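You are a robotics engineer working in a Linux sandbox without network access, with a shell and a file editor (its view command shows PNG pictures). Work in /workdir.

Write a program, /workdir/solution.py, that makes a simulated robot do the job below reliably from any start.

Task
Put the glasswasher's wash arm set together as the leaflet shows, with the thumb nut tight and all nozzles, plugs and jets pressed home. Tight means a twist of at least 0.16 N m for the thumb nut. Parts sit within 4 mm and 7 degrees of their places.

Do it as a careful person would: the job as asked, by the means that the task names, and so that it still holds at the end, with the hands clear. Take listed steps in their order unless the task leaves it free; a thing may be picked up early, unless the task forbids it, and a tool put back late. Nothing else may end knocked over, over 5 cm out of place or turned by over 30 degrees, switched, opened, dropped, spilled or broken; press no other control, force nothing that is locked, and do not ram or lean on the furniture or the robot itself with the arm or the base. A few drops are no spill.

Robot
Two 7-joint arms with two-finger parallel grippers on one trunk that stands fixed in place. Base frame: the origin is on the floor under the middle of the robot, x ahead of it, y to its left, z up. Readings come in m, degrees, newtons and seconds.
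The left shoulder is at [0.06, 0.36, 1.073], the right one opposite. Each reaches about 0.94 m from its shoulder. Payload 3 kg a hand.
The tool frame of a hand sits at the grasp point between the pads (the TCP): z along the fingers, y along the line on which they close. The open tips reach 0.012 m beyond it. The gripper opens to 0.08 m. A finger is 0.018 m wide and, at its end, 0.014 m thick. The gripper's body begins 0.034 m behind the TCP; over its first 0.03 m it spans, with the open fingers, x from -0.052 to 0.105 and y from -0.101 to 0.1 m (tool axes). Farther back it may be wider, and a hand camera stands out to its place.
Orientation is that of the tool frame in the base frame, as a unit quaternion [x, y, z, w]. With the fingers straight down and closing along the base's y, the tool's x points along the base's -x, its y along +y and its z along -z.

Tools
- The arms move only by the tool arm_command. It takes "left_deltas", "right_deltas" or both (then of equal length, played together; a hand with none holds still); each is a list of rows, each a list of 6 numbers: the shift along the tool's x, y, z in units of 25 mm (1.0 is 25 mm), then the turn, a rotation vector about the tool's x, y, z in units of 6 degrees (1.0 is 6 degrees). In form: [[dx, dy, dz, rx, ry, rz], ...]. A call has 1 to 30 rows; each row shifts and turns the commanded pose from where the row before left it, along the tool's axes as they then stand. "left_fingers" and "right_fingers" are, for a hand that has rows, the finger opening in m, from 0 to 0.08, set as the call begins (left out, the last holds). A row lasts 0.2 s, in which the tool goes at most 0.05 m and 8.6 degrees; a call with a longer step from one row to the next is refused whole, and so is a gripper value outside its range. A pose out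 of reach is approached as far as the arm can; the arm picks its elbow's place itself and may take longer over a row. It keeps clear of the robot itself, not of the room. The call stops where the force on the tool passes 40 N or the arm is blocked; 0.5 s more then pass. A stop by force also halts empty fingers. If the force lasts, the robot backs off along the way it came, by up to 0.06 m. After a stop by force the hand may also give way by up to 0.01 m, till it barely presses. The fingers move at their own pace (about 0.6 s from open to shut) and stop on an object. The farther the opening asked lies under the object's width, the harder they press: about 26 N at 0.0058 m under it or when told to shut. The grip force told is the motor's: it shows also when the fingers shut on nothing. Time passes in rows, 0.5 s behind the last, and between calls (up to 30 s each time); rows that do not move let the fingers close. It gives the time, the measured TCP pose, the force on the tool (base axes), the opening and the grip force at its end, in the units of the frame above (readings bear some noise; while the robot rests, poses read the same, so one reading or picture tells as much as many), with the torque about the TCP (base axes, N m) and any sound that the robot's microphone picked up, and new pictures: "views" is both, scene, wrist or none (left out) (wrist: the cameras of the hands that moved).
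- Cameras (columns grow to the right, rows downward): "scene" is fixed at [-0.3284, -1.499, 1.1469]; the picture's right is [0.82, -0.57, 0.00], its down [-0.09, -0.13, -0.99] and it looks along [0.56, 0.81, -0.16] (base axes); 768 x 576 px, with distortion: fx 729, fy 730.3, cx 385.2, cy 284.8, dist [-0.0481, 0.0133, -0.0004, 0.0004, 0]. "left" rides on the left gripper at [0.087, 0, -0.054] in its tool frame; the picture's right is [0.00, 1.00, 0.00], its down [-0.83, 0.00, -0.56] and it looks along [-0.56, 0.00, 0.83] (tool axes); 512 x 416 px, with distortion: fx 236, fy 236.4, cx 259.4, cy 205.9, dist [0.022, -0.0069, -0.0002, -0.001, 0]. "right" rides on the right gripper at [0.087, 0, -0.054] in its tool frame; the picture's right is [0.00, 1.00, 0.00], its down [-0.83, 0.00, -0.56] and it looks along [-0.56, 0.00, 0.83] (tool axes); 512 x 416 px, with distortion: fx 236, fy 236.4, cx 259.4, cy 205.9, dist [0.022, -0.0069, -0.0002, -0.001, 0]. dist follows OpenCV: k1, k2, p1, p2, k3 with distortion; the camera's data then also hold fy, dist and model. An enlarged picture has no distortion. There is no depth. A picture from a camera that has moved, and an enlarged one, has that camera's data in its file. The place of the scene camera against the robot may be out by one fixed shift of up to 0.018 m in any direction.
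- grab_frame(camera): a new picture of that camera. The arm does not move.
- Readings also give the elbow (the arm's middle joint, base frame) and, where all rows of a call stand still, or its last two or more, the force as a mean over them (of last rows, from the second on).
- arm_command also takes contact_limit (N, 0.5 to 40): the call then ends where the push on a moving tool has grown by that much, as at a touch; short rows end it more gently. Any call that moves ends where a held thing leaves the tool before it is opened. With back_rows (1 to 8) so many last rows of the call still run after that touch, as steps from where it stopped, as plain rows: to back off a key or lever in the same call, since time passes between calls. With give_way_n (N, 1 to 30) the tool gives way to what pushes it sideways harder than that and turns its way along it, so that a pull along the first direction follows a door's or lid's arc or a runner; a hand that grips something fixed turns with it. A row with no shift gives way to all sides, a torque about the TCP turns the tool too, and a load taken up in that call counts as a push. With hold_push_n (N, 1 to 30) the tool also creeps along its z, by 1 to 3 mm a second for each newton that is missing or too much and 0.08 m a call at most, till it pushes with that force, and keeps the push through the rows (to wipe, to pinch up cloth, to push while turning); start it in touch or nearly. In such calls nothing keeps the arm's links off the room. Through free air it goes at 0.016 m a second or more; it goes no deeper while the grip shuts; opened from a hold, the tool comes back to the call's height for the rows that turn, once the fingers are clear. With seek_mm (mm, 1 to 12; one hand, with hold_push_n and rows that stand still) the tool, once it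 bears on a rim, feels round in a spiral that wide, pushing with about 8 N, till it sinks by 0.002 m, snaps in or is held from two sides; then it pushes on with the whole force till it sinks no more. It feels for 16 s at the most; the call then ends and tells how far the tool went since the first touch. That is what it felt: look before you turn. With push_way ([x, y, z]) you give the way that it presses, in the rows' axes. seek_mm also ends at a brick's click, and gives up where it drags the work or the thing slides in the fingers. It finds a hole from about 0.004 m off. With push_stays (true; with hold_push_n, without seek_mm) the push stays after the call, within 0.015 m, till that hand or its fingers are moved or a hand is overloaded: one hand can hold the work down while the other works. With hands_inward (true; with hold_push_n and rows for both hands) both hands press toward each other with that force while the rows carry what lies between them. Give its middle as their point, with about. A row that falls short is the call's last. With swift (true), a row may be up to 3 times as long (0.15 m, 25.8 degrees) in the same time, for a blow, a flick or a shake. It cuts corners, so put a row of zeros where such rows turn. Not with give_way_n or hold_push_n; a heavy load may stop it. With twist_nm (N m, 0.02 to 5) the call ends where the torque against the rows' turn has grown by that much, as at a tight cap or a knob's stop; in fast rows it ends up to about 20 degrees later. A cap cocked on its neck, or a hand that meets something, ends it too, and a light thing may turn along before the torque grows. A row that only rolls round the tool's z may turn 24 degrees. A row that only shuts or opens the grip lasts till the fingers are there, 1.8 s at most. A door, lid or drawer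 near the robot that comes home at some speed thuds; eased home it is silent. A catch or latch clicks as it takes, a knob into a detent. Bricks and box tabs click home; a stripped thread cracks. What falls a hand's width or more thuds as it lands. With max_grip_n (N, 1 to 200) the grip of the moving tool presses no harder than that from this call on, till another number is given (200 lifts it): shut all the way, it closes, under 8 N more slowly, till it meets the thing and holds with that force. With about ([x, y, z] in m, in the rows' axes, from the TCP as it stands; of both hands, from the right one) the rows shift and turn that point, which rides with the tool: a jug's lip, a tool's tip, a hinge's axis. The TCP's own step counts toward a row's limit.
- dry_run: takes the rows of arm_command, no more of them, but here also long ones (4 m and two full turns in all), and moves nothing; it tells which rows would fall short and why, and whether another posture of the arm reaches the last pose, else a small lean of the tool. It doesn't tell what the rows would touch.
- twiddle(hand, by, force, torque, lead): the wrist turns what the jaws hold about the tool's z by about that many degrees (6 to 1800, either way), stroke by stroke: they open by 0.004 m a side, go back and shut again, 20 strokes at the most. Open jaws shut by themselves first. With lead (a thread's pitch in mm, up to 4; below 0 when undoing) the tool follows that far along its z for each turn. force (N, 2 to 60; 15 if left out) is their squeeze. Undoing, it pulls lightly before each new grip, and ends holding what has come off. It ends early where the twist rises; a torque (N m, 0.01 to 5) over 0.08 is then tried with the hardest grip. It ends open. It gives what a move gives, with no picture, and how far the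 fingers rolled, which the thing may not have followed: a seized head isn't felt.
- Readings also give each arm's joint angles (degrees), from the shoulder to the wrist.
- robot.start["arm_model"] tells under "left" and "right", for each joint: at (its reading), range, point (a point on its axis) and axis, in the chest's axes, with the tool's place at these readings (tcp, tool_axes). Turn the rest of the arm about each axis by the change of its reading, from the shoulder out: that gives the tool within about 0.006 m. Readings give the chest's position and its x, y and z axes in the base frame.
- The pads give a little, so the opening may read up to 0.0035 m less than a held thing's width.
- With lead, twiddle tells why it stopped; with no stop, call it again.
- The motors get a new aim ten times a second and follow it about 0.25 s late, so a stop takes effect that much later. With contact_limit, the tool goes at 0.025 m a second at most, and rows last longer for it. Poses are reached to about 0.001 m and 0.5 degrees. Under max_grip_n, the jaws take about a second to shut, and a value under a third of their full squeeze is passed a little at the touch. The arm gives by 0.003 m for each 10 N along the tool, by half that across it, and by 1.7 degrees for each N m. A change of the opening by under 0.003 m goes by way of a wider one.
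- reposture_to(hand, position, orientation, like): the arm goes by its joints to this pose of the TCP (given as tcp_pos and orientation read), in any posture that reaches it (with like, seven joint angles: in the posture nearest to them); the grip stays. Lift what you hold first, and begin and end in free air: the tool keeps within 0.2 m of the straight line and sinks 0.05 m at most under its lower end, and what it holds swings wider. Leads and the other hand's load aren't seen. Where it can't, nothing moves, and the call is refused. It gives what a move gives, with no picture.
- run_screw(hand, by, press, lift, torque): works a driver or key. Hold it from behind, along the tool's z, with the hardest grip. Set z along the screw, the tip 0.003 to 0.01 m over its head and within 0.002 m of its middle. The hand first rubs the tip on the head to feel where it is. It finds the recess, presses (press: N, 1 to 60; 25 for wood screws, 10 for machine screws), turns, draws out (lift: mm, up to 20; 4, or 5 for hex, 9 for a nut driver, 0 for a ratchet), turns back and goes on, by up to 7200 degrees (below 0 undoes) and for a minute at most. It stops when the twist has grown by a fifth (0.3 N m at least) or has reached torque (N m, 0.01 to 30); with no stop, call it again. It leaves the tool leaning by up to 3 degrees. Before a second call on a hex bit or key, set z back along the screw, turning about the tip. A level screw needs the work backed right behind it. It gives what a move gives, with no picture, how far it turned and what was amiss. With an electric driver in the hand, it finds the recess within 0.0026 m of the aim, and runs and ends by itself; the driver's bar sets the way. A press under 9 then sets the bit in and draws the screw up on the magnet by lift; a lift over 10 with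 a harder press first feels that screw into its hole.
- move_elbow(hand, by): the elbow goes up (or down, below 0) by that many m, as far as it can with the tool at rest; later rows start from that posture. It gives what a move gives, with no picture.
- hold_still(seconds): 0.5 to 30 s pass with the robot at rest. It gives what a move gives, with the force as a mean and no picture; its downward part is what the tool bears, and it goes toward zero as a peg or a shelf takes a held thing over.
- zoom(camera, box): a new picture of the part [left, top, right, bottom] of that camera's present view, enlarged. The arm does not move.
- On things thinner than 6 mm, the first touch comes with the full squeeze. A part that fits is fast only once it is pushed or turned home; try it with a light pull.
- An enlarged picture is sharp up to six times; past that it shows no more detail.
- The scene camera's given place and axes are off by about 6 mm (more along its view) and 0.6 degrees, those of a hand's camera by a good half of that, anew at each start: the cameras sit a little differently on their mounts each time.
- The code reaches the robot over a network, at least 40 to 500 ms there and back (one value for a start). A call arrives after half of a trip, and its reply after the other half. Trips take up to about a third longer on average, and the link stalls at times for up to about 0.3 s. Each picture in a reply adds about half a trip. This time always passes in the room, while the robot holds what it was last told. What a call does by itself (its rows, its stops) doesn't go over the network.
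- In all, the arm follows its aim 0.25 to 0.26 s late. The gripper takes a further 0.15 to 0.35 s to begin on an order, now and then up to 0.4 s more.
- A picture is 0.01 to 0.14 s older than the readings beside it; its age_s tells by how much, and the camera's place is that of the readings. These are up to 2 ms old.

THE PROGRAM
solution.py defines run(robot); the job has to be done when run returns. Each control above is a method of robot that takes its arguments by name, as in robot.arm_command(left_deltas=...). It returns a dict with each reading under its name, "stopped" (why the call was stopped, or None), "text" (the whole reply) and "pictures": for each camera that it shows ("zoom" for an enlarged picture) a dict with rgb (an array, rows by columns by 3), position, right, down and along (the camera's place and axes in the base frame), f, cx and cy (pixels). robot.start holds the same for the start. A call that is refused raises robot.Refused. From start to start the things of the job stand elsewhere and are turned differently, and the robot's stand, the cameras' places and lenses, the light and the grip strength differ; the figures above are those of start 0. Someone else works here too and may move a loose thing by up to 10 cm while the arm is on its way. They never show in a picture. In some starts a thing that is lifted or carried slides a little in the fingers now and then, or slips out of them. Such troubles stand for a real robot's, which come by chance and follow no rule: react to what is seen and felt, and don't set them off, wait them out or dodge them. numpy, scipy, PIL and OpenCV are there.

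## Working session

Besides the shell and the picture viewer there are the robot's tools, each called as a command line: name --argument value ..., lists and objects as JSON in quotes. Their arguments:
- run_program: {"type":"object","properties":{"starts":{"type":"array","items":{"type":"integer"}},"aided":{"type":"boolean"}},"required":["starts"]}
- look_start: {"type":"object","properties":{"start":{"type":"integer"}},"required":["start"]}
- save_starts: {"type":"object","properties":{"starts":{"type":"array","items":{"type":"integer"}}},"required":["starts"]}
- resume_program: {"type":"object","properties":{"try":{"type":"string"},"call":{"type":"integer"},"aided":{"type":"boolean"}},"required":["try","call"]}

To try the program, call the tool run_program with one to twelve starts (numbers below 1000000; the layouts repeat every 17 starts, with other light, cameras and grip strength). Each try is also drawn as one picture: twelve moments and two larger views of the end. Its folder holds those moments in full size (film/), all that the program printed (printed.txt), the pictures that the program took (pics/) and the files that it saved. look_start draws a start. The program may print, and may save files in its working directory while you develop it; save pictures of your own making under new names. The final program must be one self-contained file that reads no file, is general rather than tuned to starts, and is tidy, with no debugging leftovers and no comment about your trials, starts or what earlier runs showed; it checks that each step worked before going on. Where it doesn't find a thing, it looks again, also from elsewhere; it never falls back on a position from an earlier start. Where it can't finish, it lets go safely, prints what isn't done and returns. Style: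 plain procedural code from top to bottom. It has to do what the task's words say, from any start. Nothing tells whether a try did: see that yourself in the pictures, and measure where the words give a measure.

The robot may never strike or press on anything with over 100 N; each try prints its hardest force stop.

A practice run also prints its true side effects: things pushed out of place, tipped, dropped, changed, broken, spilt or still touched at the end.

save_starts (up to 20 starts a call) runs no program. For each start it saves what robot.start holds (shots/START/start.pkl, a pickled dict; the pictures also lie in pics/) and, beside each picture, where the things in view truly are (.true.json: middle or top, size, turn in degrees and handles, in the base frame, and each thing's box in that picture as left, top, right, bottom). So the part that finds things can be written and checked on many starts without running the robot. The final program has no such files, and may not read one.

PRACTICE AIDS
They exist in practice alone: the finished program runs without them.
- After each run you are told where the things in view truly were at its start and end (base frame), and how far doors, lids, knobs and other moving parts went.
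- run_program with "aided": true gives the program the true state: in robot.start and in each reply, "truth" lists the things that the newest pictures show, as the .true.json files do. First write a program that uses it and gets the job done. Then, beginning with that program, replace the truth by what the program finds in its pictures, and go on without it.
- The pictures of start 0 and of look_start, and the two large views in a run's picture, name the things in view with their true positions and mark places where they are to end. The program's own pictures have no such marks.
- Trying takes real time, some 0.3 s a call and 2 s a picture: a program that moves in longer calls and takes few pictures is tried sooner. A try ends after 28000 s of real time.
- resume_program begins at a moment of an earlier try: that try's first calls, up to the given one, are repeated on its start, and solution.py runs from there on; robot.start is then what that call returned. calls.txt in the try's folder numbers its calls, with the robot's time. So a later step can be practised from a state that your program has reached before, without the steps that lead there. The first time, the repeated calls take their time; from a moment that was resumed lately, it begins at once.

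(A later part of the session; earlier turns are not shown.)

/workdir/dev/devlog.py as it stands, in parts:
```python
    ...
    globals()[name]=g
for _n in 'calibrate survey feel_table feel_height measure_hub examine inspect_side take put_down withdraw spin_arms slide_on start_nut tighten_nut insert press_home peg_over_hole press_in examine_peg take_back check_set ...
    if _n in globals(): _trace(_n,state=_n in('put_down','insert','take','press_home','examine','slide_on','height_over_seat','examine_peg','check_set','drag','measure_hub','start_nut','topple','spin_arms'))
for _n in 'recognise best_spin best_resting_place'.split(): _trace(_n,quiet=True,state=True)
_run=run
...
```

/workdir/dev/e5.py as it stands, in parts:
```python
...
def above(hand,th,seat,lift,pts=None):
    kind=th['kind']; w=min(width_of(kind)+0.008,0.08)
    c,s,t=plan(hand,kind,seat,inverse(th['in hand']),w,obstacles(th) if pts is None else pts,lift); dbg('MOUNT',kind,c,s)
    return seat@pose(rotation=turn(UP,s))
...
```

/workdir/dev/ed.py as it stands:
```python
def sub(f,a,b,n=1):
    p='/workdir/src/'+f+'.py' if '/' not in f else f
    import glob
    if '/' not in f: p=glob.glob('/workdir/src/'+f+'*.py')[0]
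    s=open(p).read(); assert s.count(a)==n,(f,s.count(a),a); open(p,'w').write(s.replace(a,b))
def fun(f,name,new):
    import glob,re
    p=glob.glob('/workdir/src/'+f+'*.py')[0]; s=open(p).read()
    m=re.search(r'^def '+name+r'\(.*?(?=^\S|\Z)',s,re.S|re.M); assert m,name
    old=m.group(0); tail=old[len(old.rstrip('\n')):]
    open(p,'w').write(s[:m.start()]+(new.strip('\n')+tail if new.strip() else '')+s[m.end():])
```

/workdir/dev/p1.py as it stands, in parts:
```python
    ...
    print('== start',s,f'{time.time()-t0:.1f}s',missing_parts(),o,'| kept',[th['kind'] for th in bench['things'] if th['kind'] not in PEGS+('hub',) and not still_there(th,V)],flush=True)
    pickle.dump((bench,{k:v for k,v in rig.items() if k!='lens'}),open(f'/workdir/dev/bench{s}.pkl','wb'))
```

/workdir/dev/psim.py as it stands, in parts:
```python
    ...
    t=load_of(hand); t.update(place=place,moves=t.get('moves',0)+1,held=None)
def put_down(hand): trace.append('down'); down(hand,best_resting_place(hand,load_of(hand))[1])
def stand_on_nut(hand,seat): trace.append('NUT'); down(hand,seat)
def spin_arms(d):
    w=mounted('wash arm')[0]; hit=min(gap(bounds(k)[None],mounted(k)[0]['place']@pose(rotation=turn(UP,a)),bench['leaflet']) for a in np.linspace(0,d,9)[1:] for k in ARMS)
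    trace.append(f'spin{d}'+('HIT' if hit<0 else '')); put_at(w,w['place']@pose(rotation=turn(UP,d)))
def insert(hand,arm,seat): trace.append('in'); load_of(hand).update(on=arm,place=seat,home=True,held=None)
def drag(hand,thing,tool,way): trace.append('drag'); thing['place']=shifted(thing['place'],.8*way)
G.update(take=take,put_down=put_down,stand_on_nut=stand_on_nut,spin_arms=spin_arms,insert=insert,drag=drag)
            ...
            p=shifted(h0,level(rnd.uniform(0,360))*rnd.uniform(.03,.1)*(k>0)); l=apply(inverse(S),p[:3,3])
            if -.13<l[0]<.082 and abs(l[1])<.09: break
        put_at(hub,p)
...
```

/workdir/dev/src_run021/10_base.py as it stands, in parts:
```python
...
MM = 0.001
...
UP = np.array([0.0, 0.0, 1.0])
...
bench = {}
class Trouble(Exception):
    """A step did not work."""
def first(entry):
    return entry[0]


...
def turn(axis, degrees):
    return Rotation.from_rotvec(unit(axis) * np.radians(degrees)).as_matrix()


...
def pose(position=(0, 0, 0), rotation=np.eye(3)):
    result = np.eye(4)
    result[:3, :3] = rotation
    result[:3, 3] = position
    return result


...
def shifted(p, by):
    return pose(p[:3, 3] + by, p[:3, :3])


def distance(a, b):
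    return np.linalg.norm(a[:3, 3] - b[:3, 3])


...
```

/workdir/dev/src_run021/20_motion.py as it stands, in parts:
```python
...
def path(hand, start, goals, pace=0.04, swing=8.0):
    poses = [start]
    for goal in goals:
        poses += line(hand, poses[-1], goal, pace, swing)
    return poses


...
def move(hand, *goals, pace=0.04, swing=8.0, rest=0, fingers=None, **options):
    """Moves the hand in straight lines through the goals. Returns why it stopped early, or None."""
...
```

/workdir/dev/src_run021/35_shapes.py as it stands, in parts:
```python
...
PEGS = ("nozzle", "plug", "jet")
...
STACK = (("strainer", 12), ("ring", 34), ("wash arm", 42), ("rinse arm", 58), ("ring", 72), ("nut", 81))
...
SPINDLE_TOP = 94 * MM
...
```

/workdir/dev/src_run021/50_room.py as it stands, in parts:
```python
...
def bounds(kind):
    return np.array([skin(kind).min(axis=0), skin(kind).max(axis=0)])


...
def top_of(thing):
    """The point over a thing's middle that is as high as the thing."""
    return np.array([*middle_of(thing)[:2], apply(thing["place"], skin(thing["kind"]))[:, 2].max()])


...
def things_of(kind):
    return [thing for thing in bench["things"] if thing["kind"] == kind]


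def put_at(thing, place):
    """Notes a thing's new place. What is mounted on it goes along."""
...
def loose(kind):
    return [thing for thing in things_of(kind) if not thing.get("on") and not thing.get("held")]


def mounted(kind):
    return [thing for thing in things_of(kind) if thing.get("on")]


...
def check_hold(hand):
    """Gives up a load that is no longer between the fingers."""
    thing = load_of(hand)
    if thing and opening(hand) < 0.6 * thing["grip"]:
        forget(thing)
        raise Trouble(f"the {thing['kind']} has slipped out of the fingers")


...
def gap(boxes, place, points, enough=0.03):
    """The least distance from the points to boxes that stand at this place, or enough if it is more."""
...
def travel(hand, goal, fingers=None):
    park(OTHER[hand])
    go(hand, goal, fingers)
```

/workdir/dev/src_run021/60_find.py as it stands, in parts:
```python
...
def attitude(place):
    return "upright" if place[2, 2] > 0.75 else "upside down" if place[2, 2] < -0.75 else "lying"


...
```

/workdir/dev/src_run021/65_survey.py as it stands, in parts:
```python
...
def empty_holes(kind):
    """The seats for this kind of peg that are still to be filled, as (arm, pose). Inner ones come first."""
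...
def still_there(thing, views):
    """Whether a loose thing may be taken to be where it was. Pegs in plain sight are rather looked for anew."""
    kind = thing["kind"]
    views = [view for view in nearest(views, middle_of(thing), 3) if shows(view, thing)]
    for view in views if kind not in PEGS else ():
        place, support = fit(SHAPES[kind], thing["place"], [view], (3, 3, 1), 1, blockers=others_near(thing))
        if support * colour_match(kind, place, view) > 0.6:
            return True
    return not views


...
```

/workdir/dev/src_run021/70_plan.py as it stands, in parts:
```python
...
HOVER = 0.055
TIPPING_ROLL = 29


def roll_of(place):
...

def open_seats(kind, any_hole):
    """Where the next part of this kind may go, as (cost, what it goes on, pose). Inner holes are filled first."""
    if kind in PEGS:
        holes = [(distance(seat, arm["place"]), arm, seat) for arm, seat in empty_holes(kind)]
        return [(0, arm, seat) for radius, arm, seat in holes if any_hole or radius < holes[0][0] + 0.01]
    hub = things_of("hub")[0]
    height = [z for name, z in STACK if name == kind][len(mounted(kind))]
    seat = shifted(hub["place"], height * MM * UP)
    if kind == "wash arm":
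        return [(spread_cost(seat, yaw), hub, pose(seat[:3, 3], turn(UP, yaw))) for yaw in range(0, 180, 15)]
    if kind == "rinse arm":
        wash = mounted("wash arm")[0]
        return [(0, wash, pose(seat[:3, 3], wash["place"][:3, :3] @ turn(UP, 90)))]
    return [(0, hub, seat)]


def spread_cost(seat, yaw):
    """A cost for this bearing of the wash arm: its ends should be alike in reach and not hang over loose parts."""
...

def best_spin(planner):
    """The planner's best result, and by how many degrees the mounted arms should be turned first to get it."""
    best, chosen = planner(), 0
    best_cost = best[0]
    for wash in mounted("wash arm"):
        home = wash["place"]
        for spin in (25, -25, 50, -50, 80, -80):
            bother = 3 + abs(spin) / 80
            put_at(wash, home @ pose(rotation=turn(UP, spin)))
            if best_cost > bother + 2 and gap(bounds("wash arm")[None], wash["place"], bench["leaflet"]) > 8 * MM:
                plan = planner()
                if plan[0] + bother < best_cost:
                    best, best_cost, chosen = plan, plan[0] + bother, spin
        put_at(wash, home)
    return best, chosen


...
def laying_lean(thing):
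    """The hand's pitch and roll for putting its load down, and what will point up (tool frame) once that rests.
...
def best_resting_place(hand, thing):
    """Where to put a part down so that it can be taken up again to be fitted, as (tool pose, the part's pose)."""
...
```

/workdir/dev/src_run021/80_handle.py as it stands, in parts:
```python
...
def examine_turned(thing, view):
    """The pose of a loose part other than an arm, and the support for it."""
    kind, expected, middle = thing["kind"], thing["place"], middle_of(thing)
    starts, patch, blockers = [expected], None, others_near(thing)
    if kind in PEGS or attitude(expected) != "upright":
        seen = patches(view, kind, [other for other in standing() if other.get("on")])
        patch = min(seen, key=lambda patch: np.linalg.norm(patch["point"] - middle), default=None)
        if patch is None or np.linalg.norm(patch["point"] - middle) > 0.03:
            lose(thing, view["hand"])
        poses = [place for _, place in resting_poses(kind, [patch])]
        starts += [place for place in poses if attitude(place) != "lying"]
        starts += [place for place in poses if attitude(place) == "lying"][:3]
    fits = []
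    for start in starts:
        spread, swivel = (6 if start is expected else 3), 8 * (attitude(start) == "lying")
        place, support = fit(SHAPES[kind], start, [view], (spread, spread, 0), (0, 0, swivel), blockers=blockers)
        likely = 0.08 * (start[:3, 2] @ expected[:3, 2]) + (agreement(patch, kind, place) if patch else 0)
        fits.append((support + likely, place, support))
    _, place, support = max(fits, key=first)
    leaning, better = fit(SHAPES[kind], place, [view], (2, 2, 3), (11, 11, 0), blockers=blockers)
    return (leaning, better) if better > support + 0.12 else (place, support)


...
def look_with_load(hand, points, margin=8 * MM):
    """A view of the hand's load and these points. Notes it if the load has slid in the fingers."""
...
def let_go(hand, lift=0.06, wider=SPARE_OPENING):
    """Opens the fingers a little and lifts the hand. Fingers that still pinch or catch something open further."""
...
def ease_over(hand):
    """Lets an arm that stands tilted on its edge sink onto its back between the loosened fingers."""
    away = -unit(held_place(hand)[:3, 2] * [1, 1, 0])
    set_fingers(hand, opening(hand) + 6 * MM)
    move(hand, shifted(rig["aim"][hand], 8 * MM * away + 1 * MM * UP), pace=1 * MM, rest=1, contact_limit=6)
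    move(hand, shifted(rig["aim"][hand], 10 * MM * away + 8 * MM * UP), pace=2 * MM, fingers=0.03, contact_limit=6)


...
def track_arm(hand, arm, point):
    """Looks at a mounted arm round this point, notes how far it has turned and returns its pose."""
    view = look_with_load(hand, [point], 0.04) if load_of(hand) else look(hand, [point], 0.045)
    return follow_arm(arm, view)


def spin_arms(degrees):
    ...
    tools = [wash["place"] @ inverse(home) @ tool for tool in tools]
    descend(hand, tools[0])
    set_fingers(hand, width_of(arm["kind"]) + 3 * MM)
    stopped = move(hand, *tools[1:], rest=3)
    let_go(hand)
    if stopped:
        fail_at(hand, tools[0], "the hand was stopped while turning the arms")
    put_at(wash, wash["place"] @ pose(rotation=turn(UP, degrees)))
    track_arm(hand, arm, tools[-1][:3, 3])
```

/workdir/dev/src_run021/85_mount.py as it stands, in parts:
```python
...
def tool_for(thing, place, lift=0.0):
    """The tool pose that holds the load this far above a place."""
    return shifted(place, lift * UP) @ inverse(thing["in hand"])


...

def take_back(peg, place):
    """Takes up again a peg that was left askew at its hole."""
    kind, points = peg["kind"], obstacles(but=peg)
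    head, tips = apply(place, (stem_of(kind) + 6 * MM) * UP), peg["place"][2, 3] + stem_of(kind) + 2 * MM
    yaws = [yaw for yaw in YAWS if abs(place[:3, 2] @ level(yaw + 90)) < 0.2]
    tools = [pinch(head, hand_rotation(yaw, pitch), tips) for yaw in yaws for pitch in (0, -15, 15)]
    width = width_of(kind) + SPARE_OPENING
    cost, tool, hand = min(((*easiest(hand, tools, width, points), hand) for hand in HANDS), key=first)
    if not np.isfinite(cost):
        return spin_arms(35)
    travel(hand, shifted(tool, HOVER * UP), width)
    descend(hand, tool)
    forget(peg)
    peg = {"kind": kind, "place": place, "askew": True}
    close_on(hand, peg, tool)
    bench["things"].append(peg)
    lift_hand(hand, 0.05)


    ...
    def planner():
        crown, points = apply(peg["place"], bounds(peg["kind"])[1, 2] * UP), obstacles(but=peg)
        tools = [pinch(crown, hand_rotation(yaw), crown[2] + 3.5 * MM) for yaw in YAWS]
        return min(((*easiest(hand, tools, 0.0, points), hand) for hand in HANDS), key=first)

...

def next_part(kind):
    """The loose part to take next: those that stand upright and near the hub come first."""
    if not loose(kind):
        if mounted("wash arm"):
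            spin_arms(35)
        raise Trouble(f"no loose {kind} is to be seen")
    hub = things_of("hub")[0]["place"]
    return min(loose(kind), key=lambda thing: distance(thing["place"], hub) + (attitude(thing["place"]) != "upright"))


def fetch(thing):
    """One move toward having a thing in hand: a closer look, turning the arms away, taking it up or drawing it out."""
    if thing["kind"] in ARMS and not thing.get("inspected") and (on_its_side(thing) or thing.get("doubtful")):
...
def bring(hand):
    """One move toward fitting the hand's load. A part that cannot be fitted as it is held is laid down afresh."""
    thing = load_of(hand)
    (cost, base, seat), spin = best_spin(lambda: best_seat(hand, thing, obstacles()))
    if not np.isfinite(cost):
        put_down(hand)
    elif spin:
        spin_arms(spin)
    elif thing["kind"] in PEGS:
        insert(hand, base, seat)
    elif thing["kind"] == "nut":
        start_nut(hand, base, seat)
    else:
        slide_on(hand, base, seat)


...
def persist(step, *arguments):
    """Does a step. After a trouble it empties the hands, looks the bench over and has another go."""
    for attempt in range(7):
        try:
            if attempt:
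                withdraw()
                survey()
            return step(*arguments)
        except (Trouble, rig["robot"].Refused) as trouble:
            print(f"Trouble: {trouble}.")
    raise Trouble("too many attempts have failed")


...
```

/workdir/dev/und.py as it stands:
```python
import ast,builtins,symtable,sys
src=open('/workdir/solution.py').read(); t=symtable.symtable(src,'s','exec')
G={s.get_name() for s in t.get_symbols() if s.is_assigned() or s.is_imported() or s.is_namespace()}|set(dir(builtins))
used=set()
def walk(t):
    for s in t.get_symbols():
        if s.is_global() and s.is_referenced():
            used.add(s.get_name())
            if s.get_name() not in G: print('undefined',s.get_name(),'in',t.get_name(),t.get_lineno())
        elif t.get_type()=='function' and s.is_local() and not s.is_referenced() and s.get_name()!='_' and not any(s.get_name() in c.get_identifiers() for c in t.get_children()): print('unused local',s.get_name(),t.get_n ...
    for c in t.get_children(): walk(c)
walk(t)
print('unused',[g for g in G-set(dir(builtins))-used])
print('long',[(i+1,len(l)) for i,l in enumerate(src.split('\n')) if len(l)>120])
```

```bash
cd /workdir; cat src/50_room.py; cat src/35_shapes.py
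```

```text
# ---------------------------------------------------------------- keeping clear of things

# The palm, the box on its back, the camera's strut, the camera, the flange and the wrist (tool frame).
HAND_BODY = np.array([[(-20, -101, -105), (20, 101, -34)], [(-52, -18, -80), (-20, 18, -43)],
                      [(20, -8, -100), (75, 8, -60)], [(72, -15, -82), (105, 15, -46)],
                      [(-52, -98, -150), (52, 98, -100)], [(-66, -66, -280), (66, 66, -150)]]) * MM
TRAY_HALF = np.array([165, 135]) * MM
TRAY_FLOOR = 4 * MM
TRAY_RIM = 11 * MM
TRAY = make_shape(lines=[*[((-150, y, 11), (150, y, 11)) for y in (-135, 135)],
                         *[((x, -120, 11), (x, 120, 11)) for x in (-165, 165)]])


def box_skin(low, high, spacing=5 * MM):
    """Points on the faces of a box."""
    counts = np.ceil((np.subtract(high, low)) / spacing).astype(int) + 1
    grid = np.stack(np.meshgrid(*map(np.linspace, low, high, counts)), axis=-1).reshape(-1, 3)
    return grid[(np.isclose(grid, low) | np.isclose(grid, high)).any(axis=1)]


def circle(radius, z, spacing=4 * MM):
    angles = np.linspace(0, 2 * np.pi, int(2 * np.pi * radius / spacing) + 4, endpoint=False)
    return np.column_stack([radius * np.cos(angles), radius * np.sin(angles), np.full(len(angles), z)])


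def skin(kind):
    """Points on the surface of a part, in its own frame."""
    shape = SHAPES[kind]
    if "skin" not in shape:
        points = [box_skin(low, high, 6 * MM) for low, high in shape["boxes"]]
        for a, b in zip(shape["profile"], shape["profile"][1:]):
            points += [circle(*ring) for ring in np.linspace(b, a, int(np.linalg.norm(b - a) / (7 * MM)) + 1, False)]
        shape["skin"] = np.vstack(points + [circle(*ring) for ring in shape["profile"][:1]])
    return shape["skin"]


def bounds(kind):
    return np.array([skin(kind).min(axis=0), skin(kind).max(axis=0)])


def width_of(kind):
    return 2 * bounds(kind)[1, 1]


def section_of(kind):
    """An arm's width and height, without its saddle."""
    return SHAPES[kind]["boxes"][0, 1, 1:] * [2, 1]


def stem_of(kind):
    return SHAPES[kind]["profile"][2, 1]


def middle_of(thing):
    return apply(thing["place"], bounds(thing["kind"]).mean(axis=0))


def top_of(thing):
    """The point over a thing's middle that is as high as the thing."""
    return np.array([*middle_of(thing)[:2], apply(thing["place"], skin(thing["kind"]))[:, 2].max()])


def furnish(trays):
    """Notes the table's height and the leaflet, which stands behind the two trays."""
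    table = np.mean([tray[2, 3] for tray in trays.values()])
    trays = {side: pose([*tray[:2, 3], table], tray[:3, :3]) for side, tray in trays.items()}
    across = trays["left"][:3, 3] - trays["right"][:3, 3]
    station = pose(trays["right"][:3, 3] + across / 2, turn(UP, bearing(across) - 90))
    sheet = box_skin((0, -0.213, 0), (0, 0.213, 0.305), 0.012) @ turn([0, 1, 0], 30).T
    foot = box_skin((0, -0.213, 6 * MM), (0.19, 0.213, 6 * MM), 0.012)
    bench.update(station=station, table=table, leaflet=apply(station, np.vstack([sheet, foot]) + [TRAY_HALF[0], 0, 0]))
    note_trays(trays)


def note_trays(trays):
    """Notes where the trays are, with their rims, ribs and sockets."""
    rim = box_skin((*-TRAY_HALF, 0), (*TRAY_HALF, 4 * MM), 4 * MM)
    rim = rim[(np.abs(rim[:, :2]) > TRAY_HALF - 6 * MM).any(axis=1) & (rim[:, 2] > 0)] + [0, 0, 8 * MM]
    ribs = [box_skin(np.array([x - 4, near, 12]) * MM, np.array([x + 4, far, 12]) * MM)
            for x in (-85, 85) for near, far in ((-8, 31), (59, 109))]
    sockets = [circle((11 if abs(x + y) == 180 else 8.5) * MM, 16 * MM) + np.array([x, y, 0]) * MM
               for x in (-105, -35, 35, 105) for y in (-75, 0, 75)]
    bench["trays"] = trays
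    bench["fixed"] = np.vstack([apply(trays["left"], np.vstack([rim, *ribs])),
                                apply(trays["right"], np.vstack([rim, *sockets])), bench["leaflet"]])


def floor_at(points):
    """The height of the table, the tray or the hub's foot under these points."""
    height = np.zeros(np.shape(points)[:-1])
    for tray in bench["trays"].values():
        height[(np.abs(apply(inverse(tray), points)[..., :2]) < TRAY_HALF).all(axis=-1)] = TRAY_FLOOR
    for hub in things_of("hub"):
        height[np.linalg.norm(apply(inverse(hub["place"]), points)[..., :2], axis=-1) < 73 * MM] = 12 * MM
    return bench["table"] + height


def things_of(kind):
    return [thing for thing in bench["things"] if thing["kind"] == kind]


def put_at(thing, place):
    """Notes a thing's new place. What is mounted on it goes along."""
    change = place @ inverse(thing["place"])
    thing["place"] = place
    for other in bench["things"]:
        if other.get("on") is thing:
            put_at(other, change @ other["place"])


def loose(kind):
    return [thing for thing in things_of(kind) if not thing.get("on") and not thing.get("held")]


def mounted(kind):
    return [thing for thing in things_of(kind) if thing.get("on")]


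def load_of(hand):
    return next((thing for thing in bench["things"] if thing.get("held") == hand), None)


def standing(but=None):
    """All things that are not in a hand."""
    return [thing for thing in bench["things"] if thing is not but and not thing.get("held")]


def forget(thing):
    bench["things"] = [other for other in bench["things"] if other is not thing]


def lose(thing, hand):
    """Gives up a thing that this hand does not find where it should be, so that the next survey looks for it."""
    forget(thing)
    fail_at(hand, tcp(hand), f"the {thing['kind']} is not where it was")


def check_hold(hand):
    """Gives up a load that is no longer between the fingers."""
    thing = load_of(hand)
    if thing and opening(hand) < 0.6 * thing["grip"]:
        forget(thing)
        raise Trouble(f"the {thing['kind']} has slipped out of the fingers")


def obstacles(but=None):
    """Points on everything that stands on the table."""
    return np.vstack([bench["fixed"]] + [apply(thing["place"], skin(thing["kind"])) for thing in standing(but)])


def gap(boxes, place, points, enough=0.03):
    """The least distance from the points to boxes that stand at this place, or enough if it is more."""
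    local = apply(inverse(place), points)
    near = ((local > boxes[:, 0].min(axis=0) - enough) & (local < boxes[:, 1].max(axis=0) + enough)).all(axis=1)
    beyond = np.maximum(boxes[:, 0] - local[near, None], local[near, None] - boxes[:, 1])
    distances = np.linalg.norm(np.maximum(beyond, 0), axis=-1) + np.minimum(beyond.max(axis=-1), 0)
    return distances.min(initial=enough)


def corners_of(boxes):
    return np.vstack([np.where(choice, boxes[:, 1], boxes[:, 0]) for choice in itertools.product((0, 1), repeat=3)])


def floor_gap(tool, boxes):
    corners = apply(tool, corners_of(boxes))
    return (corners[:, 2] - floor_at(corners)).min()


def off_floor(tool, width):
    """This tool pose, raised as far as the hand needs to clear the floor."""
    lowest = min(floor_gap(tool, HAND_BODY) - 2 * MM, floor_gap(tool, finger_blocks(width)[[0, 3]] * MM) - 0.5 * MM)
    return shifted(tool, max(-lowest, 0) * UP)


def clearances(tool, width, points, load=None):
    """How near the hand's body comes to these points or the table, and how near the fingers and their load come."""
    body = min(floor_gap(tool, HAND_BODY), gap(HAND_BODY, tool, points))
    fingers = gap(finger_blocks(width) * MM, tool, points)
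    if load:
        fingers = min(fingers, gap(bounds(load["kind"])[None], tool @ load["in hand"], points))
    return body, fingers


def twist(hand, tool):
    """How far the arm's last joint is from the middle of its range at this pose."""
    return heading(hand, tool) - bearing(tool[:3, 3] - shoulder(hand)) + 45 * SIDE[hand]


def strain(hand, tool):
    """A cost for how awkward this pose is for the arm. It is infinite out of reach."""
    turned, length, bend = abs(twist(hand, tool)) / 150, stretch(hand, tool), wrist_bend(hand, tool)
    if turned > 1 or not 0.19 < length < 0.715 or bend < -24:
        return np.inf
    across = -SIDE[hand] * tool[1, 3]
    excess = np.maximum([(length - 0.66) / 0.04, (length - 0.7) / 0.005, (0.3 - length) / 0.06,
                         (across - 0.1) / 0.1, (-8 - bend) / 10], 0)
    failures = sum(distance(tool, other) < 0.07 and np.trace(tool[:3, :3].T @ other[:3, :3]) > 2.8
                   for other in rig["failed"][hand])
    return 0.5 * turned ** 2 + turned ** 6 + excess @ excess + 5 * failures


def crowding(room, wanted):
    """A cost for having only this much room. It is infinite where things touch."""
    return np.inf if room < 0.5 * MM else 8 * (max(wanted - room, 0) / wanted) ** 3


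def effort(hand, tool, width, points, bound=np.inf, load=None):
    """A cost for coming down to this pose from above. The reckoning ends once it passes the bound."""
    cost = strain(hand, tool)
    for lift, share in ((0, 1), (0.025, 0.2), (0.06, 0.2)):
        if cost >= bound:
            return np.inf
        body, fingers = clearances(shifted(tool, lift * UP), width, points, load)
        cost += share * (crowding(body, 12 * MM) + crowding(fingers, 5 * MM))
    return cost


def easiest(hand, tools, width, points, bound=np.inf):
    """The tool pose of the least effort among these, as (effort, pose)."""
    best = (np.inf, None)
    for tool in sorted(tools, key=lambda tool: strain(hand, tool)):
        best = min(best, (effort(hand, tool, width, points, min(best[0], bound)), tool), key=first)
    return best


def spare_reach(hand, tool):
    """How far this pose is within the arm's reach. Below zero it is outside."""
    length = stretch(hand, tool)
    return min(0.717 - length, length - 0.18, (wrist_bend(hand, tool) + 28) * MM)


def room_round(tool, width, points, load):
    """The least room that a hand and its load have at this pose."""
    under = floor_gap(tool @ load["in hand"], bounds(load["kind"])[None]) if load else np.inf
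    return min(under, *clearances(tool, width, points, load))


def ways_between(hand, start, goal):
    """Ways from start to goal, the shortest first: up and over, perhaps round the front or with the hand upright."""
    front, heights = bench["station"][0, 3] + 0.03, np.arange(0, 0.25, 0.03)
    leaning = min(start[:3, 2] @ -UP, goal[:3, 2] @ -UP) < 0.97
    ways = []
    for rise, fall, round_front, righted in itertools.product(heights, heights, (0, 1), range(1 + leaning)):
        ends = [shifted(start, rise * UP), shifted(goal, fall * UP)]
        middle = [pose(p[:3, 3], hand_rotation(heading(hand, p))) if righted else p for p in ends]
        middle = [shifted(p, [min(front - p[0, 3], 0) * round_front, 0, 0]) for p in middle]
        way = [start, ends[0], *middle, ends[1], goal]
        length = sum(map(distance, way, way[1:])) + 0.5 * (rise + fall) + 0.2 * righted
        ways.append((length, [b for a, b in zip(way, way[1:]) if not np.allclose(a, b)] or [goal]))
    return [way for _, way in sorted(ways, key=first)]


def route(hand, goal, width):
    """The shortest way to the goal that is in reach, keeps clear of everything and does not flip the wrist over."""
    start, points, load = rig["aim"][hand], obstacles(), load_of(hand)
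    wanted = min(0.022, *(room_round(end, width, points, load) - 1 * MM for end in (start, goal)))
    least_bend = min(10, *(wrist_bend(hand, end) - 4 for end in (start, goal)))
    best, most = None, -np.inf
    for way in ways_between(hand, start, goal):
        spare = 0
        for step in path(hand, start, way, 0.025, 10)[1:]:
            near_end = min(distance(step, start), distance(step, goal)) < 0.05
            room = room_round(step, width, points, load) - (wanted if near_end else 0.022)
            spare = min(spare, room, spare_reach(hand, step) / 3, (wrist_bend(hand, step) - least_bend) * MM / 4)
            if spare <= most:
                break
        if spare > most:
            best, most = way, spare
        if most >= 0:
            break
    return best


def parking_pose(hand):
    return pose([0.33, 0.47 * SIDE[hand], bench["table"] + 0.33], hand_rotation())


def unwind(hand):
    """Gives the arm a plain posture again, well away from the bench. A cramped arm may need more room for that."""
    for ahead, aside, up in ((0, 0, 0), (0.17, -0.05, 0.09), (0.12, 0.12, 0.14)):
        place = shifted(parking_pose(hand), [ahead, aside * SIDE[hand], up])
        move(hand, *route(hand, place, opening(hand)), rest=1)
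        try:
            call("reposture_to", hand=hand, position=[float(v) for v in place[:3, 3]],
                 orientation=[0.0, 1.0, 0.0, 0.0], like=[0, -36, 0, 150, 0, 65, 0])
            break
        except rig["robot"].Refused as refusal:
            print(f"The {hand} arm keeps its posture here: {refusal}.")
    rig["aim"][hand] = tcp(hand)


def go(hand, goal, fingers=None):
    """Takes the hand through free air to the goal. An arm that has wound itself up is unwound first."""
    stopped = None
    for _ in range(2):
        if stopped or np.abs(rig["reading"][hand + "_joint angles"][0:3:2]).max() > 110:
            unwind(hand)
        stopped = move(hand, *route(hand, goal, max(opening(hand), fingers or 0)), rest=1, fingers=fingers)
        check_hold(hand)
        if stopped != "out of reach":
            break
    if stopped:
        fail_at(hand, goal, f"the {hand} hand was stopped on its way ({stopped})")


def park(hand):
    if distance(rig["aim"][hand], parking_pose(hand)) > 0.02:
        go(hand, parking_pose(hand))


def travel(hand, goal, fingers=None):
    park(OTHER[hand])
    go(hand, goal, fingers)


# ---------------------------------------------------------------- the shapes of things (mm)

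def make_shape(profile=(), rims=(), lines=(), boxes=(), holes=()):
    """A shape in its own frame: z is up and the origin is in the middle of its underside.

    profile: (radius, z) of a turned body; boxes: (low corner, high corner); holes: (x, radius, floor z).
    Its visible edges are the profile's outline, rims (x, radius, z) and lines (one end, other end).
    """
    parts = {"profile": profile, "rims": rims, "lines": lines, "boxes": boxes, "holes": holes}
    return {name: np.array(value, float) * MM for name, value in parts.items()}


def on_both_fingers(points, width):
    one = np.array(points) + [0, width / 2 / MM, 0]
    return np.concatenate([one, one * [1, -1, 1]])


def finger_blocks(width):
    """Boxes round the two fingers (tool frame) when they are this far apart."""
    blocks = [[(-9.5, -1, -7.5), (9.5, 15, 12)], [(-10.5, 8, -15), (10.5, 21, -7)], [(-11, 11, -34), (11, 27, -15)]]
    return np.sort(on_both_fingers(blocks, width), axis=1)


def fingers_shape(width):
    """The two fingers, with the edges of theirs that the hand's camera sees."""
    edges = [[(6.50, -1.26, 10.59), (6.51, 8.06, 10.84)], [(9.11, 9.41, 6.17), (9.11, 9.47, -6.02)],
             [(8.55, 8.00, -6.87), (-8.55, 7.99, -6.90)], [(-9.30, 7.59, -6.10), (-9.30, 0.50, -5.91)],
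             [(-8.86, 0.22, -5.83), (-8.64, 0.05, -0.27)], [(-8.92, 8.41, -7.32), (-10.05, 16.38, -21.19)],
             [(9.05, 16.10, -7.34), (10.42, 23.65, -20.71)]]
    return make_shape(lines=on_both_fingers(edges, width), boxes=finger_blocks(width))


def turned_shape(profile, rims, bore=None):
    return make_shape(profile, [(0, radius, z) for radius, z in rims], holes=[(0, bore, -1)] if bore else ())


def peg_shape(stem, shoulder, head, crown, height, dot=None):
    """A head on a stem, given by their radii and the heights where the head begins and ends."""
    profile = [(stem - 1.2, 0), (stem, 1.2), (stem, shoulder),
               (head, shoulder + 0.01), (head, height - 3), (crown, height)]
    return turned_shape(profile, profile[:2] + profile[3:] + ([(dot, height)] if dot else []))


def bar_shape(length, width, height, holes, saddle=False):
    """An arm along x. Its holes are (distance from the middle, radius) on either side of the bore."""
    low, high = (-length / 2, -width / 2, 0), (length / 2, width / 2, height)
    corners = [np.where(choice, high, low) for choice in itertools.product((0, 1), repeat=3)]
    lines = [(corners[i], corners[i + k]) for i in range(8) for k in (1, 2, 4) if not i & k]
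    boxes = [(low, high)]
    for side in (-1, 1) if saddle else ():
        cheek = [(side * x, z) for x, z in ((11.7, 16.01), (11.7, 22.7), (15.8, 27.2), (16.4, 27.2), (16.4, 16.01))]
        lines += [((x, -12, z), (x, 12, z)) for x, z in cheek[:2] + cheek[3:]]
        lines += [((a[0], y, a[1]), (b[0], y, b[1])) for y in (-12, 12) for a, b in zip(cheek, cheek[1:])]
        for inner, top in ((11.7, 22.7), (14.8, 25.8)):
            boxes.append(np.sort([(inner * side, -12, 16), (16.4 * side, 12, top)], axis=0))
    holes = [(0, 7.4, -1)] + [(side * x, radius, 4) for side in (-1, 1) for x, radius in holes]
    return make_shape(rims=[(x, radius, height) for x, radius, _ in holes], lines=lines, boxes=boxes, holes=holes)


SPINDLE = [(7, 34.01), (7, 79), (5.7, 81), (3.7, 81.01), (3.7, 92.6), (2.95, 94)]
SHAPES = {
    "hub": turned_shape([(78, 0), (78, 3), (71.5, 12), (20.3, 12.01), (20.3, 30), (18, 34), *SPINDLE],
                        [(78, 3), (71.5, 12), (20.3, 12.02), (18, 34), (7, 34.02), (5.7, 81), (2.95, 94)]),
    "spindle": turned_shape(SPINDLE, [(5.7, 81), (2.95, 94)]),
    "strainer": turned_shape([(28.8, 0), (28.8, 20)], [(28.8, 0), (28.8, 20), (22.7, 20)], 20.6),
    "ring": turned_shape([(14.9, 0), (14.9, 8)], [(14.9, 0), (14.9, 8), (7.45, 7)], 7.45),
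    "wash arm": bar_shape(292, 32, 16, [(40, 4.7), (69, 4.7), (98, 4.7), (130, 7.15)], saddle=True),
    "rinse arm": bar_shape(244, 21.6, 14, [(58, 3.8), (108, 3.8)]),
    "nut": turned_shape([(10.8, 0), (10.8, 16), (16.6, 16.01), (16.6, 25.8), (14.5, 28)],
                        [(10.8, 0), (16.6, 16.02), (16.6, 25.8), (14.5, 28)]),
    "nozzle": peg_shape(4.5, 10, 7.5, 5.7, 25, 2.95),
    "plug": peg_shape(6.9, 10, 11, 9.4, 23),
    "jet": peg_shape(3.5, 9, 6.1, 4.1, 23, 1.15),
}
COUNTS = {"hub": 1, "wash arm": 1, "rinse arm": 1, "strainer": 1, "nozzle": 6, "plug": 2, "jet": 4, "nut": 1, "ring": 2}
PEGS = ("nozzle", "plug", "jet")
ARMS = ("wash arm", "rinse arm")

# The leaflet: what goes on the spindle, with the height of its seat, and then which holes of which arm the pegs take.
STACK = (("strainer", 12), ("ring", 34), ("wash arm", 42), ("rinse arm", 58), ("ring", 72), ("nut", 81))
HOLES = {"nozzle": ("wash arm", (40, 69, 98)), "plug": ("wash arm", (130,)), "jet": ("rinse arm", (58, 108))}
BOSS_SHOULDER = 30 * MM
SPINDLE_SHOULDER = 79 * MM
SPINDLE_TOP = 94 * MM
# How far a mounted arm tilts under a light push.
ARM_PLAY = 3.1
```

```bash
cd /workdir; cat src/20_motion.py; cat dev/a.py; cat dev/rec.py; cat dev/off.py
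```

```text
# ---------------------------------------------------------------- moving the arms

def call(control, **arguments):
    reply = getattr(rig["robot"], control)(**arguments)
    if "left_tcp_pos" in reply:
        rig["reading"] = reply
    rig["snaps"] += "snap" in str(reply.get("heard"))
    return reply


def tcp(hand):
    reading = rig["reading"]
    return pose(reading[hand + "_tcp_pos"], Rotation.from_quat(reading[hand + "_orientation"]).as_matrix())


def opening(hand):
    return rig["reading"][hand + "_grip_width"]


def squeeze(hand):
    return rig["reading"][hand + "_finger_force"]


def force(hand):
    return np.array(rig["reading"][hand + "_ft_force"])


def shoulder(hand):
    return np.array(rig["reading"]["chest position"]) + [0.06, 0.36 * SIDE[hand], 0]


def stretch(hand, goal):
    """How far the wrist is from the shoulder at this pose. The arm is straight at 0.72 m."""
    wrist = goal[:3, 3] - 0.207 * goal[:3, 2] - shoulder(hand)
    along = wrist @ goal[:3, 2]
    return np.hypot(along, np.linalg.norm(wrist - along * goal[:3, 2]) - 0.088)


def wrist_bend(hand, goal):
    """How far the hand is bent down from the line of the forearm, with the elbow up. The joint ends at -33 degrees."""
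    along, length = goal[:3, 2], stretch(hand, goal)
    wrist = goal[:3, 3] - 0.207 * along - shoulder(hand)
    outward = unit(wrist * [1, 1, 0])
    wrist -= 0.088 * unit(wrist - (wrist @ along) * along)
    hand_slope, arm_slope = (np.arctan2(-v[2], v @ outward) for v in (along, wrist))
    return np.degrees(hand_slope - arm_slope - np.arccos(min((length ** 2 + 0.0476) / (0.7856 * length), 1))) - 12


def heading(hand, goal):
    """The hand's yaw, counted through the range of its last joint."""
    quaternion = Rotation.from_matrix(goal[:3, :3] @ FINGERS_DOWN).as_quat()
    middle = bearing(goal[:3, 3] - shoulder(hand)) - 45 * SIDE[hand]
    return middle + wrap(np.degrees(2 * np.arctan2(quaternion[2], quaternion[3])) - middle)


def line(hand, start, goal, pace=0.04, swing=8.0):
    """Poses along the straight way from start to goal, turning the way the wrist can."""
    yaws = [heading(hand, p) for p in (start, goal)]
    leans = [rotation_vector(turn(UP, -yaw) @ p[:3, :3] @ FINGERS_DOWN) for yaw, p in zip(yaws, (start, goal))]
    angle = np.hypot(yaws[1] - yaws[0], np.linalg.norm(leans[1] - leans[0]))
    count = int(np.ceil(max(distance(start, goal) / pace, angle / swing, 1)))
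    poses = []
    for share in np.arange(1, count + 1) / count:
        lean = Rotation.from_rotvec(leans[0] + share * (leans[1] - leans[0]), degrees=True).as_matrix()
        rotation = turn(UP, yaws[0] + share * (yaws[1] - yaws[0])) @ lean @ FINGERS_DOWN
        poses.append(pose(start[:3, 3] + share * (goal[:3, 3] - start[:3, 3]), rotation))
    return poses


def path(hand, start, goals, pace=0.04, swing=8.0):
    poses = [start]
    for goal in goals:
        poses += line(hand, poses[-1], goal, pace, swing)
    return poses


def rows_of(poses):
    """The rows through these poses, and where they end. The robot rounds each row, so the next makes up for that."""
    rows, here = [], poses[0]
    for goal in poses[1:]:
        step = inverse(here) @ goal
        shift, rotation = step[:3, 3].round(4), rotation_vector(step[:3, :3]).round(2)
        rows.append([*map(float, shift / 0.025), *map(float, rotation / 6)])
        here = here @ pose(shift, Rotation.from_rotvec(rotation, degrees=True).as_matrix())
    return rows, here


def move(hand, *goals, pace=0.04, swing=8.0, rest=0, fingers=None, **options):
    """Moves the hand in straight lines through the goals. Returns why it stopped early, or None."""
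    rows, end = rows_of(path(hand, rig["aim"][hand], goals, pace, swing))
    rows += [[0.0] * 6] * rest
    if fingers is not None:
        options[hand + "_fingers"] = float(np.clip(fingers, 0, 0.08))
    stopped = None
    while rows and not stopped:
        reply = call("arm_command", **{hand + "_deltas": rows[:30]}, **options)
        stopped = reply["stopped"] or ("out of reach" if "out of reach" in reply["text"] else None)
        rows = rows[30:]
    strayed = distance(tcp(hand), end) > 6 * MM
    rig["aim"][hand] = tcp(hand) if stopped or strayed or "hold_push_n" in options else end
    return stopped


def fail_at(hand, tool, reason):
    """Notes a pose as one to be shunned in later plans, and reports the trouble."""
    rig["failed"][hand].append(tool)
    raise Trouble(reason)


def ease_down(hand, goal, lifts):
    """Comes down on the goal in steps (mm above it). Each makes up for part of the error that the last one left."""
    for lift in lifts:
        stopped = move(hand, shifted(goal, lift * MM * UP), rest=1)
        if stopped:
            fail_at(hand, goal, f"the {hand} hand was stopped on its way down ({stopped})")
        aim, here = rig["aim"][hand], tcp(hand)
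        error = np.concatenate([(here - aim)[:3, 3], rotation_vector(here[:3, :3] @ aim[:3, :3].T)])
        rig["aim"][hand] = nudged(aim, error * (0.5 if lift > 10 else 0.25), np.eye(3))


def push_down(hand, newtons):
    """Presses straight down for a moment."""
    move(hand, rig["aim"][hand], rest=8, hold_push_n=newtons, push_way=[float(v) for v in -tcp(hand)[2, :3]])


def lift_hand(hand, height, **options):
    return move(hand, shifted(rig["aim"][hand], height * UP), pace=0.012, rest=1, **options)


def set_fingers(hand, width, **options):
    move(hand, rig["aim"][hand], fingers=width, **options)
    return opening(hand)


from rec import *
import time
R=Rec('019','74'); R.state(10**6,'check_set')
print('station',bench['station'][:3,3],bearing(bench['station'][:3,0]),'hub',things_of('hub')[0]['place'][:3,3], 'shoulder',shoulder('right'))
hub=things_of('hub')[0]; put_at(hub,pose([0.631,0.073,bench['table']],hub['place'][:3,:3]))
wash=mounted('wash arm')[0]; put_at(wash,pose(wash['place'][:3,3],turn(UP,121)))
jet=max(mounted('jet'),key=lambda t:t['place'][0,3]); print(jet['place'][:3,3]); forget(jet)
for spin in range(-180,181,20):
    print(spin, round(gap(bounds('wash arm')[None],wash['place']@pose(rotation=turn(UP,spin)),bench['leaflet'])/MM),end='; ')
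print()
for name,rot in [('up',np.eye(3))]+[(f'lying{y}',turn(UP,y)@turn([0,1,0],90)) for y in (0,90,180,270)]:
    thing={'kind':'jet','place':rested('jet',np.array([0.80,-0.33,0.74]),rot)}
    bench['things'].append(thing); home=wash['place']; row=[]
    for spin in (0,25,-25,50,-50,80,-80,110,-110,140,-140,180):
        put_at(wash,home@pose(rotation=turn(UP,spin))); c=best_grasp(thing,True); row.append(f"{spin}:{c[0]:.0f}")
    put_at(wash,home); forget(thing); print(name,' '.join(row))
from off import *
class Rec:
    def __init__(s,run,start):
        s.views={}; s.fits=[]; s.states=[]; s.truth={}
        with open(f'/workdir/runs/{run}_start{start}/rec.pkl','rb') as f:
            while True:
                try: r=pickle.load(f)
                except Exception: break
                if r['what']=='view': s.views[r['view']['id']]=r
                elif r['what']=='fit': s.fits.append(r)
                else: s.states.append(r)
    def view(s,i):
        r=s.views[i]; v=dict(r['view'],rgb=cv2.imdecode(r['jpg'],1))
        v['in front']=[(fingers_shape(v['opening']),v['tool'])]+[(SHAPES[k],p) for k,p in v.get('load',[])]; return v
    def state(s,n,tag=None):
        st=[x for x in s.states if x['n']<=n and tag in(None,x['tag'])][-1]
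        st=pickle.loads(pickle.dumps(st)); bench.clear(); bench.update(st['bench']); rig.update(st['rig']); rig['reading']=st['reading']; rig.setdefault('failed',{h:[] for h in HANDS}); furnish(bench['trays']); return st
    def fits_of(s,i): return [f for f in s.fits if f['ids'] and f['ids'][-1]==i or (len(f['ids'])>1 and i in f['ids'])]
    def pic(s,i,scale=1,last=True,plain=False):
        v=s.view(i); F=[f for f in s.fits_of(i) if f['kind']!='other']
        if last: F=list({f['kind']:f for f in F}.values())
        return draw(v,[] if plain else [(SHAPES[f['kind']],f['place']) for f in F],scale=scale*512/v['rgb'].shape[1],text=f"v{i} #{s.views[i]['n']} "+' '.join(f"{f['kind']} {f['support']:.2f}" for f in F))
if __name__=='__main__':
    # rec.py RUN START ids cols scale [plain]
    R=Rec(sys.argv[1],sys.argv[2]); ids=[]
    for p in sys.argv[3].split(','):
        a,*b=map(int,p.split('-')); ids+=range(a,(b or [a])[0]+1)
    show([R.pic(i,float(sys.argv[5]) if len(sys.argv)>5 else 1,plain=len(sys.argv)>6) for i in ids],int(sys.argv[4]) if len(sys.argv)>4 else 3)
import pickle,glob,sys,os,time
for _f in sorted(glob.glob('/workdir/src/*.py')): exec(compile(open(_f).read(),_f,'exec'))
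np.set_printoptions(suppress=True,linewidth=200,precision=3)
def dbg(*a): print(*[np.round(x,4).tolist() if isinstance(x,np.ndarray) else round(float(x),4) if isinstance(x,(float,np.floating)) else x for x in a])
def keep(*a,**k): pass
def load(d): return pickle.load(open(glob.glob(f'/workdir/runs/{d}')[0]+'/log.pkl','rb'))
def draw(view,items,gamma=0.7,scale=1,blockers=(),text=None):
    im=(255*(view['rgb']/255.)**gamma).astype('u1')
    im=cv2.resize(im,None,fx=scale,fy=scale,interpolation=cv2.INTER_CUBIC if scale>1 else cv2.INTER_AREA)
    for n,(shape,place) in enumerate(items):
        pts,_=visible_edges(shape,place,view,blockers)
        for u in (project(view,pts)+.5)*scale-.5: cv2.circle(im,tuple((u*16).astype(int)),14,[(255,0,255),(255,255,0),(0,255,255)][n%3],-1,cv2.LINE_AA,4)
    im=im[::-1,::-1].copy()
    if text: cv2.putText(im,text,(4,14),0,0.5,(255,0,0),1,cv2.LINE_AA)
    return im
def show(ims,cols=3,name='s'):
    ims=list(ims); H=max(i.shape[0] for i in ims); W=max(i.shape[1] for i in ims)
    ims=[np.pad(i,((0,H-i.shape[0]),(0,W-i.shape[1]),(0,0))) for i in ims]
    while len(ims)%cols: ims.append(np.zeros_like(ims[0]))
    cv2.imwrite(f'/workdir/pics/{name}.png',np.vstack([np.hstack(ims[i:i+cols]) for i in range(0,len(ims),cols)])[...,::-1])
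```

```bash
cd /workdir; cat > /tmp/e1.py <<'EOF'
import sys; sys.path.insert(0,'/workdir/dev')
from ed import *
fun('70','open_seats','''def open_seats(kind, sideways):
    """Where the next part of this kind may go, as (cost, what it goes on, pose).

    Inner holes are filled first. A peg that is held sideways may take any hole, or else be stood on the thumb nut.
    """
    if kind in PEGS and sideways:
        perches = [(PERCH_COST, nut, pose(top_of(nut))) for nut in mounted("nut")]
        return [(0, arm, seat) for arm, seat in empty_holes(kind)] + perches
    if kind in PEGS:
        holes = [(distance(seat, arm["place"]), arm, seat) for arm, seat in empty_holes(kind)]
        return [(0, arm, seat) for radius, arm, seat in holes if radius < holes[0][0] + 0.01]
    hub = things_of("hub")[0]
    height = [z for name, z in STACK if name == kind][len(mounted(kind))]
    seat = shifted(hub["place"], height * MM * UP)
    if kind == "wash arm":
        return [(spread_cost(seat, yaw), hub, pose(seat[:3, 3], turn(UP, yaw))) for yaw in range(0, 180, 15)]
    if kind == "rinse arm":
        wash = mounted("wash arm")[0]
        return [(0, wash, pose(seat[:3, 3], wash["place"][:3, :3] @ turn(UP, 90)))]
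    return [(0, hub, seat)]
''')
sub('70','TIPPING_ROLL = 29\n','TIPPING_ROLL = 29\nPERCH_COST = 14\n')
fun('70','best_spin','''def best_spin(planner):
    """The planner's best result, and by how many degrees the mounted arms should be turned first to get it."""
    best, chosen = planner(), 0
    best_cost = best[0]
    for wash, spin in itertools.product(mounted("wash arm"), (25, -25, 50, -50, 80, -80)):
        home, bother = wash["place"], 3 + abs(spin) / 80
        if best_cost > bother + 2 and passes_leaflet(wash, spin):
            put_at(wash, home @ pose(rotation=turn(UP, spin)))
            plan = planner()
            put_at(wash, home)
            if plan[0] + bother < best_cost:
                best, best_cost, chosen = plan, plan[0] + bother, spin
    return best, chosen
''')
sub('70','def best_spin(planner):','''def passes_leaflet(wash, degrees):
    """Whether the wash arm can be turned this far without touching the leaflet."""
    places = [wash["place"] @ pose(rotation=turn(UP, share * degrees)) for share in (0.25, 0.5, 0.75, 1)]
    return all(gap(bounds("wash arm")[None], place, bench["leaflet"]) > 5 * MM for place in places)


def best_spin(planner):''')
sub('50','def load_of(hand):','''def perched(thing):
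    """Whether a thing stands on top of the thumb nut."""
    return thing["place"][2, 3] > bench["table"] + SPINDLE_TOP + 8 * MM


def load_of(hand):''')
sub('65','''            return True
    return not views
''','''            return True
    return perched(thing) or not views
''')
sub('80','''    if kind in PEGS or attitude(expected) != "upright":''','''    if (kind in PEGS or attitude(expected) != "upright") and not perched(thing):''')
fun('80','put_down','''def put_down(hand):
    """Puts the hand's load on a free spot, turned as near as may be to the way it is wanted."""
    check_hold(hand)
    tool, place = best_resting_place(hand, load_of(hand))
    travel(hand, shifted(tool, 0.04 * UP))
    set_down(hand, tool, place)
''')
sub('80','def put_down(hand):','''def set_down(hand, tool, place):
    """Lowers the hand to this pose, or until its load rests, and leaves the load there."""
    thing = load_of(hand)
    move(hand, shifted(tool, 8 * MM * UP), pace=8 * MM, contact_limit=6)
    move(hand, shifted(tool, -2 * MM * UP), pace=1 * MM, rest=1, contact_limit=2.5)
    if laying_lean(thing)[1]:
        ease_over(hand)
    thing.update(place=place, moves=thing.get("moves", 0) + 1, looks=0, askew=False, doubtful=False, inspected=False)
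    let_go(hand)


def put_down(hand):''')
sub('80','''    track_arm(hand, arm, tools[-1][:3, 3])
''','''    track_arm(hand, arm, tools[-1][:3, 3])


def spin_aside():
    """Turns the mounted arms some way, to get at what they cover or carry."""
    for wash in mounted("wash arm"):
        spin_arms(35 if passes_leaflet(wash, 35) else -35)
''')
sub('85','        return spin_arms(35)\n','        return spin_aside()\n')
sub('85','''        if mounted("wash arm"):
            spin_arms(35)
''','''        spin_aside()
''')
sub('85','def take_back(peg, place):','''def stand_on_nut(hand, perch):
    """Stands a peg that is held sideways on the thumb nut, where there is room to take it anew from above."""
    peg = load_of(hand)
    travel(hand, tool_for(peg, perch, 0.035))
    look_with_load(hand, [perch[:3, 3]])
    set_down(hand, tool_for(peg, perch), perch)


def take_back(peg, place):''')
sub('85','''    elif thing["kind"] in PEGS:
        insert(hand, base, seat)''','''    elif base["kind"] == "nut":
        stand_on_nut(hand, seat)
    elif thing["kind"] in PEGS:
        insert(hand, base, seat)''')
fun('85','next_part','''def next_part(kind):
    """The loose part to take next: those that stand upright and near the hub come first.

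    Of the last two, one that lies comes first, so that it still has a choice of seats.
    """
    parts = loose(kind)
    if not parts:
        spin_aside()
        raise Trouble(f"no loose {kind} is to be seen")
    wanted = [part for part in parts if perched(part) or (attitude(part["place"]) == "upright") == (len(parts) > 2)]
    return min(wanted or parts, key=lambda part: distance(part["place"], things_of("hub")[0]["place"]))
''')
sub('85','for attempt in range(7):','for attempt in range(12):')
EOF
python3 /tmp/e1.py; diff -r src dev/src_run021 | grep -c '^[<>]'; python3 dev/und.py | grep -v "unused local"; grep -n "def attitude" -A6 src/*.py; cat src/10_base.py | sed -n 1,30p
sed -i 's/if -.13<l\[0\]<.082 and abs(l\[1\])<.09: break/if k==0 or -.13<l[0]<.082 and abs(l[1])<.11: break/' dev/psim.py
sed -i 's/drag dip_in went_in/drag dip_in went_in stand_on_nut/' dev/devlog.py
```

```text
94
unused ['run']
long []
src/60_find.py:67:def attitude(place):
src/60_find.py-68-    return "upright" if place[2, 2] > 0.75 else "upside down" if place[2, 2] < -0.75 else "lying"
src/60_find.py-69-
src/60_find.py-70-
src/60_find.py-71-def on_table(points, margin=0.0):
src/60_find.py-72-    local = apply(inverse(bench["station"]), points)
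src/60_find.py-73-    return (local[..., 0] > margin - 0.22) & (local[..., 0] < 0.42 - margin) & (np.abs(local[..., 1]) < 0.62 - margin)
"""Puts the glasswasher's wash arm set together.

Lengths are metres and angles degrees. A pose is a 4 x 4 matrix in the base frame.
"""
import itertools

import cv2
import numpy as np
from scipy.ndimage import binary_fill_holes
from scipy.spatial import KDTree
from scipy.spatial.transform import Rotation

MM = 0.001
HANDS = ("left", "right")
SIDE = {"left": 1, "right": -1}
OTHER = {"left": "right", "right": "left"}
UP = np.array([0.0, 0.0, 1.0])
FINGERS_DOWN = np.diag([-1.0, 1.0, -1.0])

# What is known of the robot and of the bench. run() fills both.
rig = {}
bench = {}


class Trouble(Exception):
    """A step did not work."""


def first(entry):
    return entry[0]
```

```bash
cd /workdir/dev; (timeout 500 python3 psim.py 1 4 > /tmp/ps1.txt 2>&1 &) ; timeout 500 python3 psim.py 2 4 > /tmp/ps2.txt 2>&1; sleep 5; cat /tmp/ps1.txt /tmp/ps2.txt
```

```text
89 2 jet 1 [27. 41.] FAIL the jet cannot be gripped where it is  15s
89 3 jet 3 [61. 56.] FAIL the jet cannot be gripped where it is  9s
94 3 jet 3 [45. 47.] FAIL the jet cannot be gripped where it is  12s
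Counter({'ok': 65, 'FAIL the jet cannot be gripped where it is': 3, 'nut': 0, 'hit': 0})
78 3 nozzle 2 [-56.  67.] FAIL the nozzle cannot be gripped where it is  19s
80 3 jet 2 [ 24. -86.] FAIL the jet cannot be gripped where it is  16s
93 2 nozzle 3 [24. 57.] FAIL the nozzle cannot be gripped where it is  8s
Counter({'ok': 65, 'nut': 4, 'FAIL the nozzle cannot be gripped where it is': 2, 'FAIL the jet cannot be gripped where it is': 1, 'hit': 0})
```

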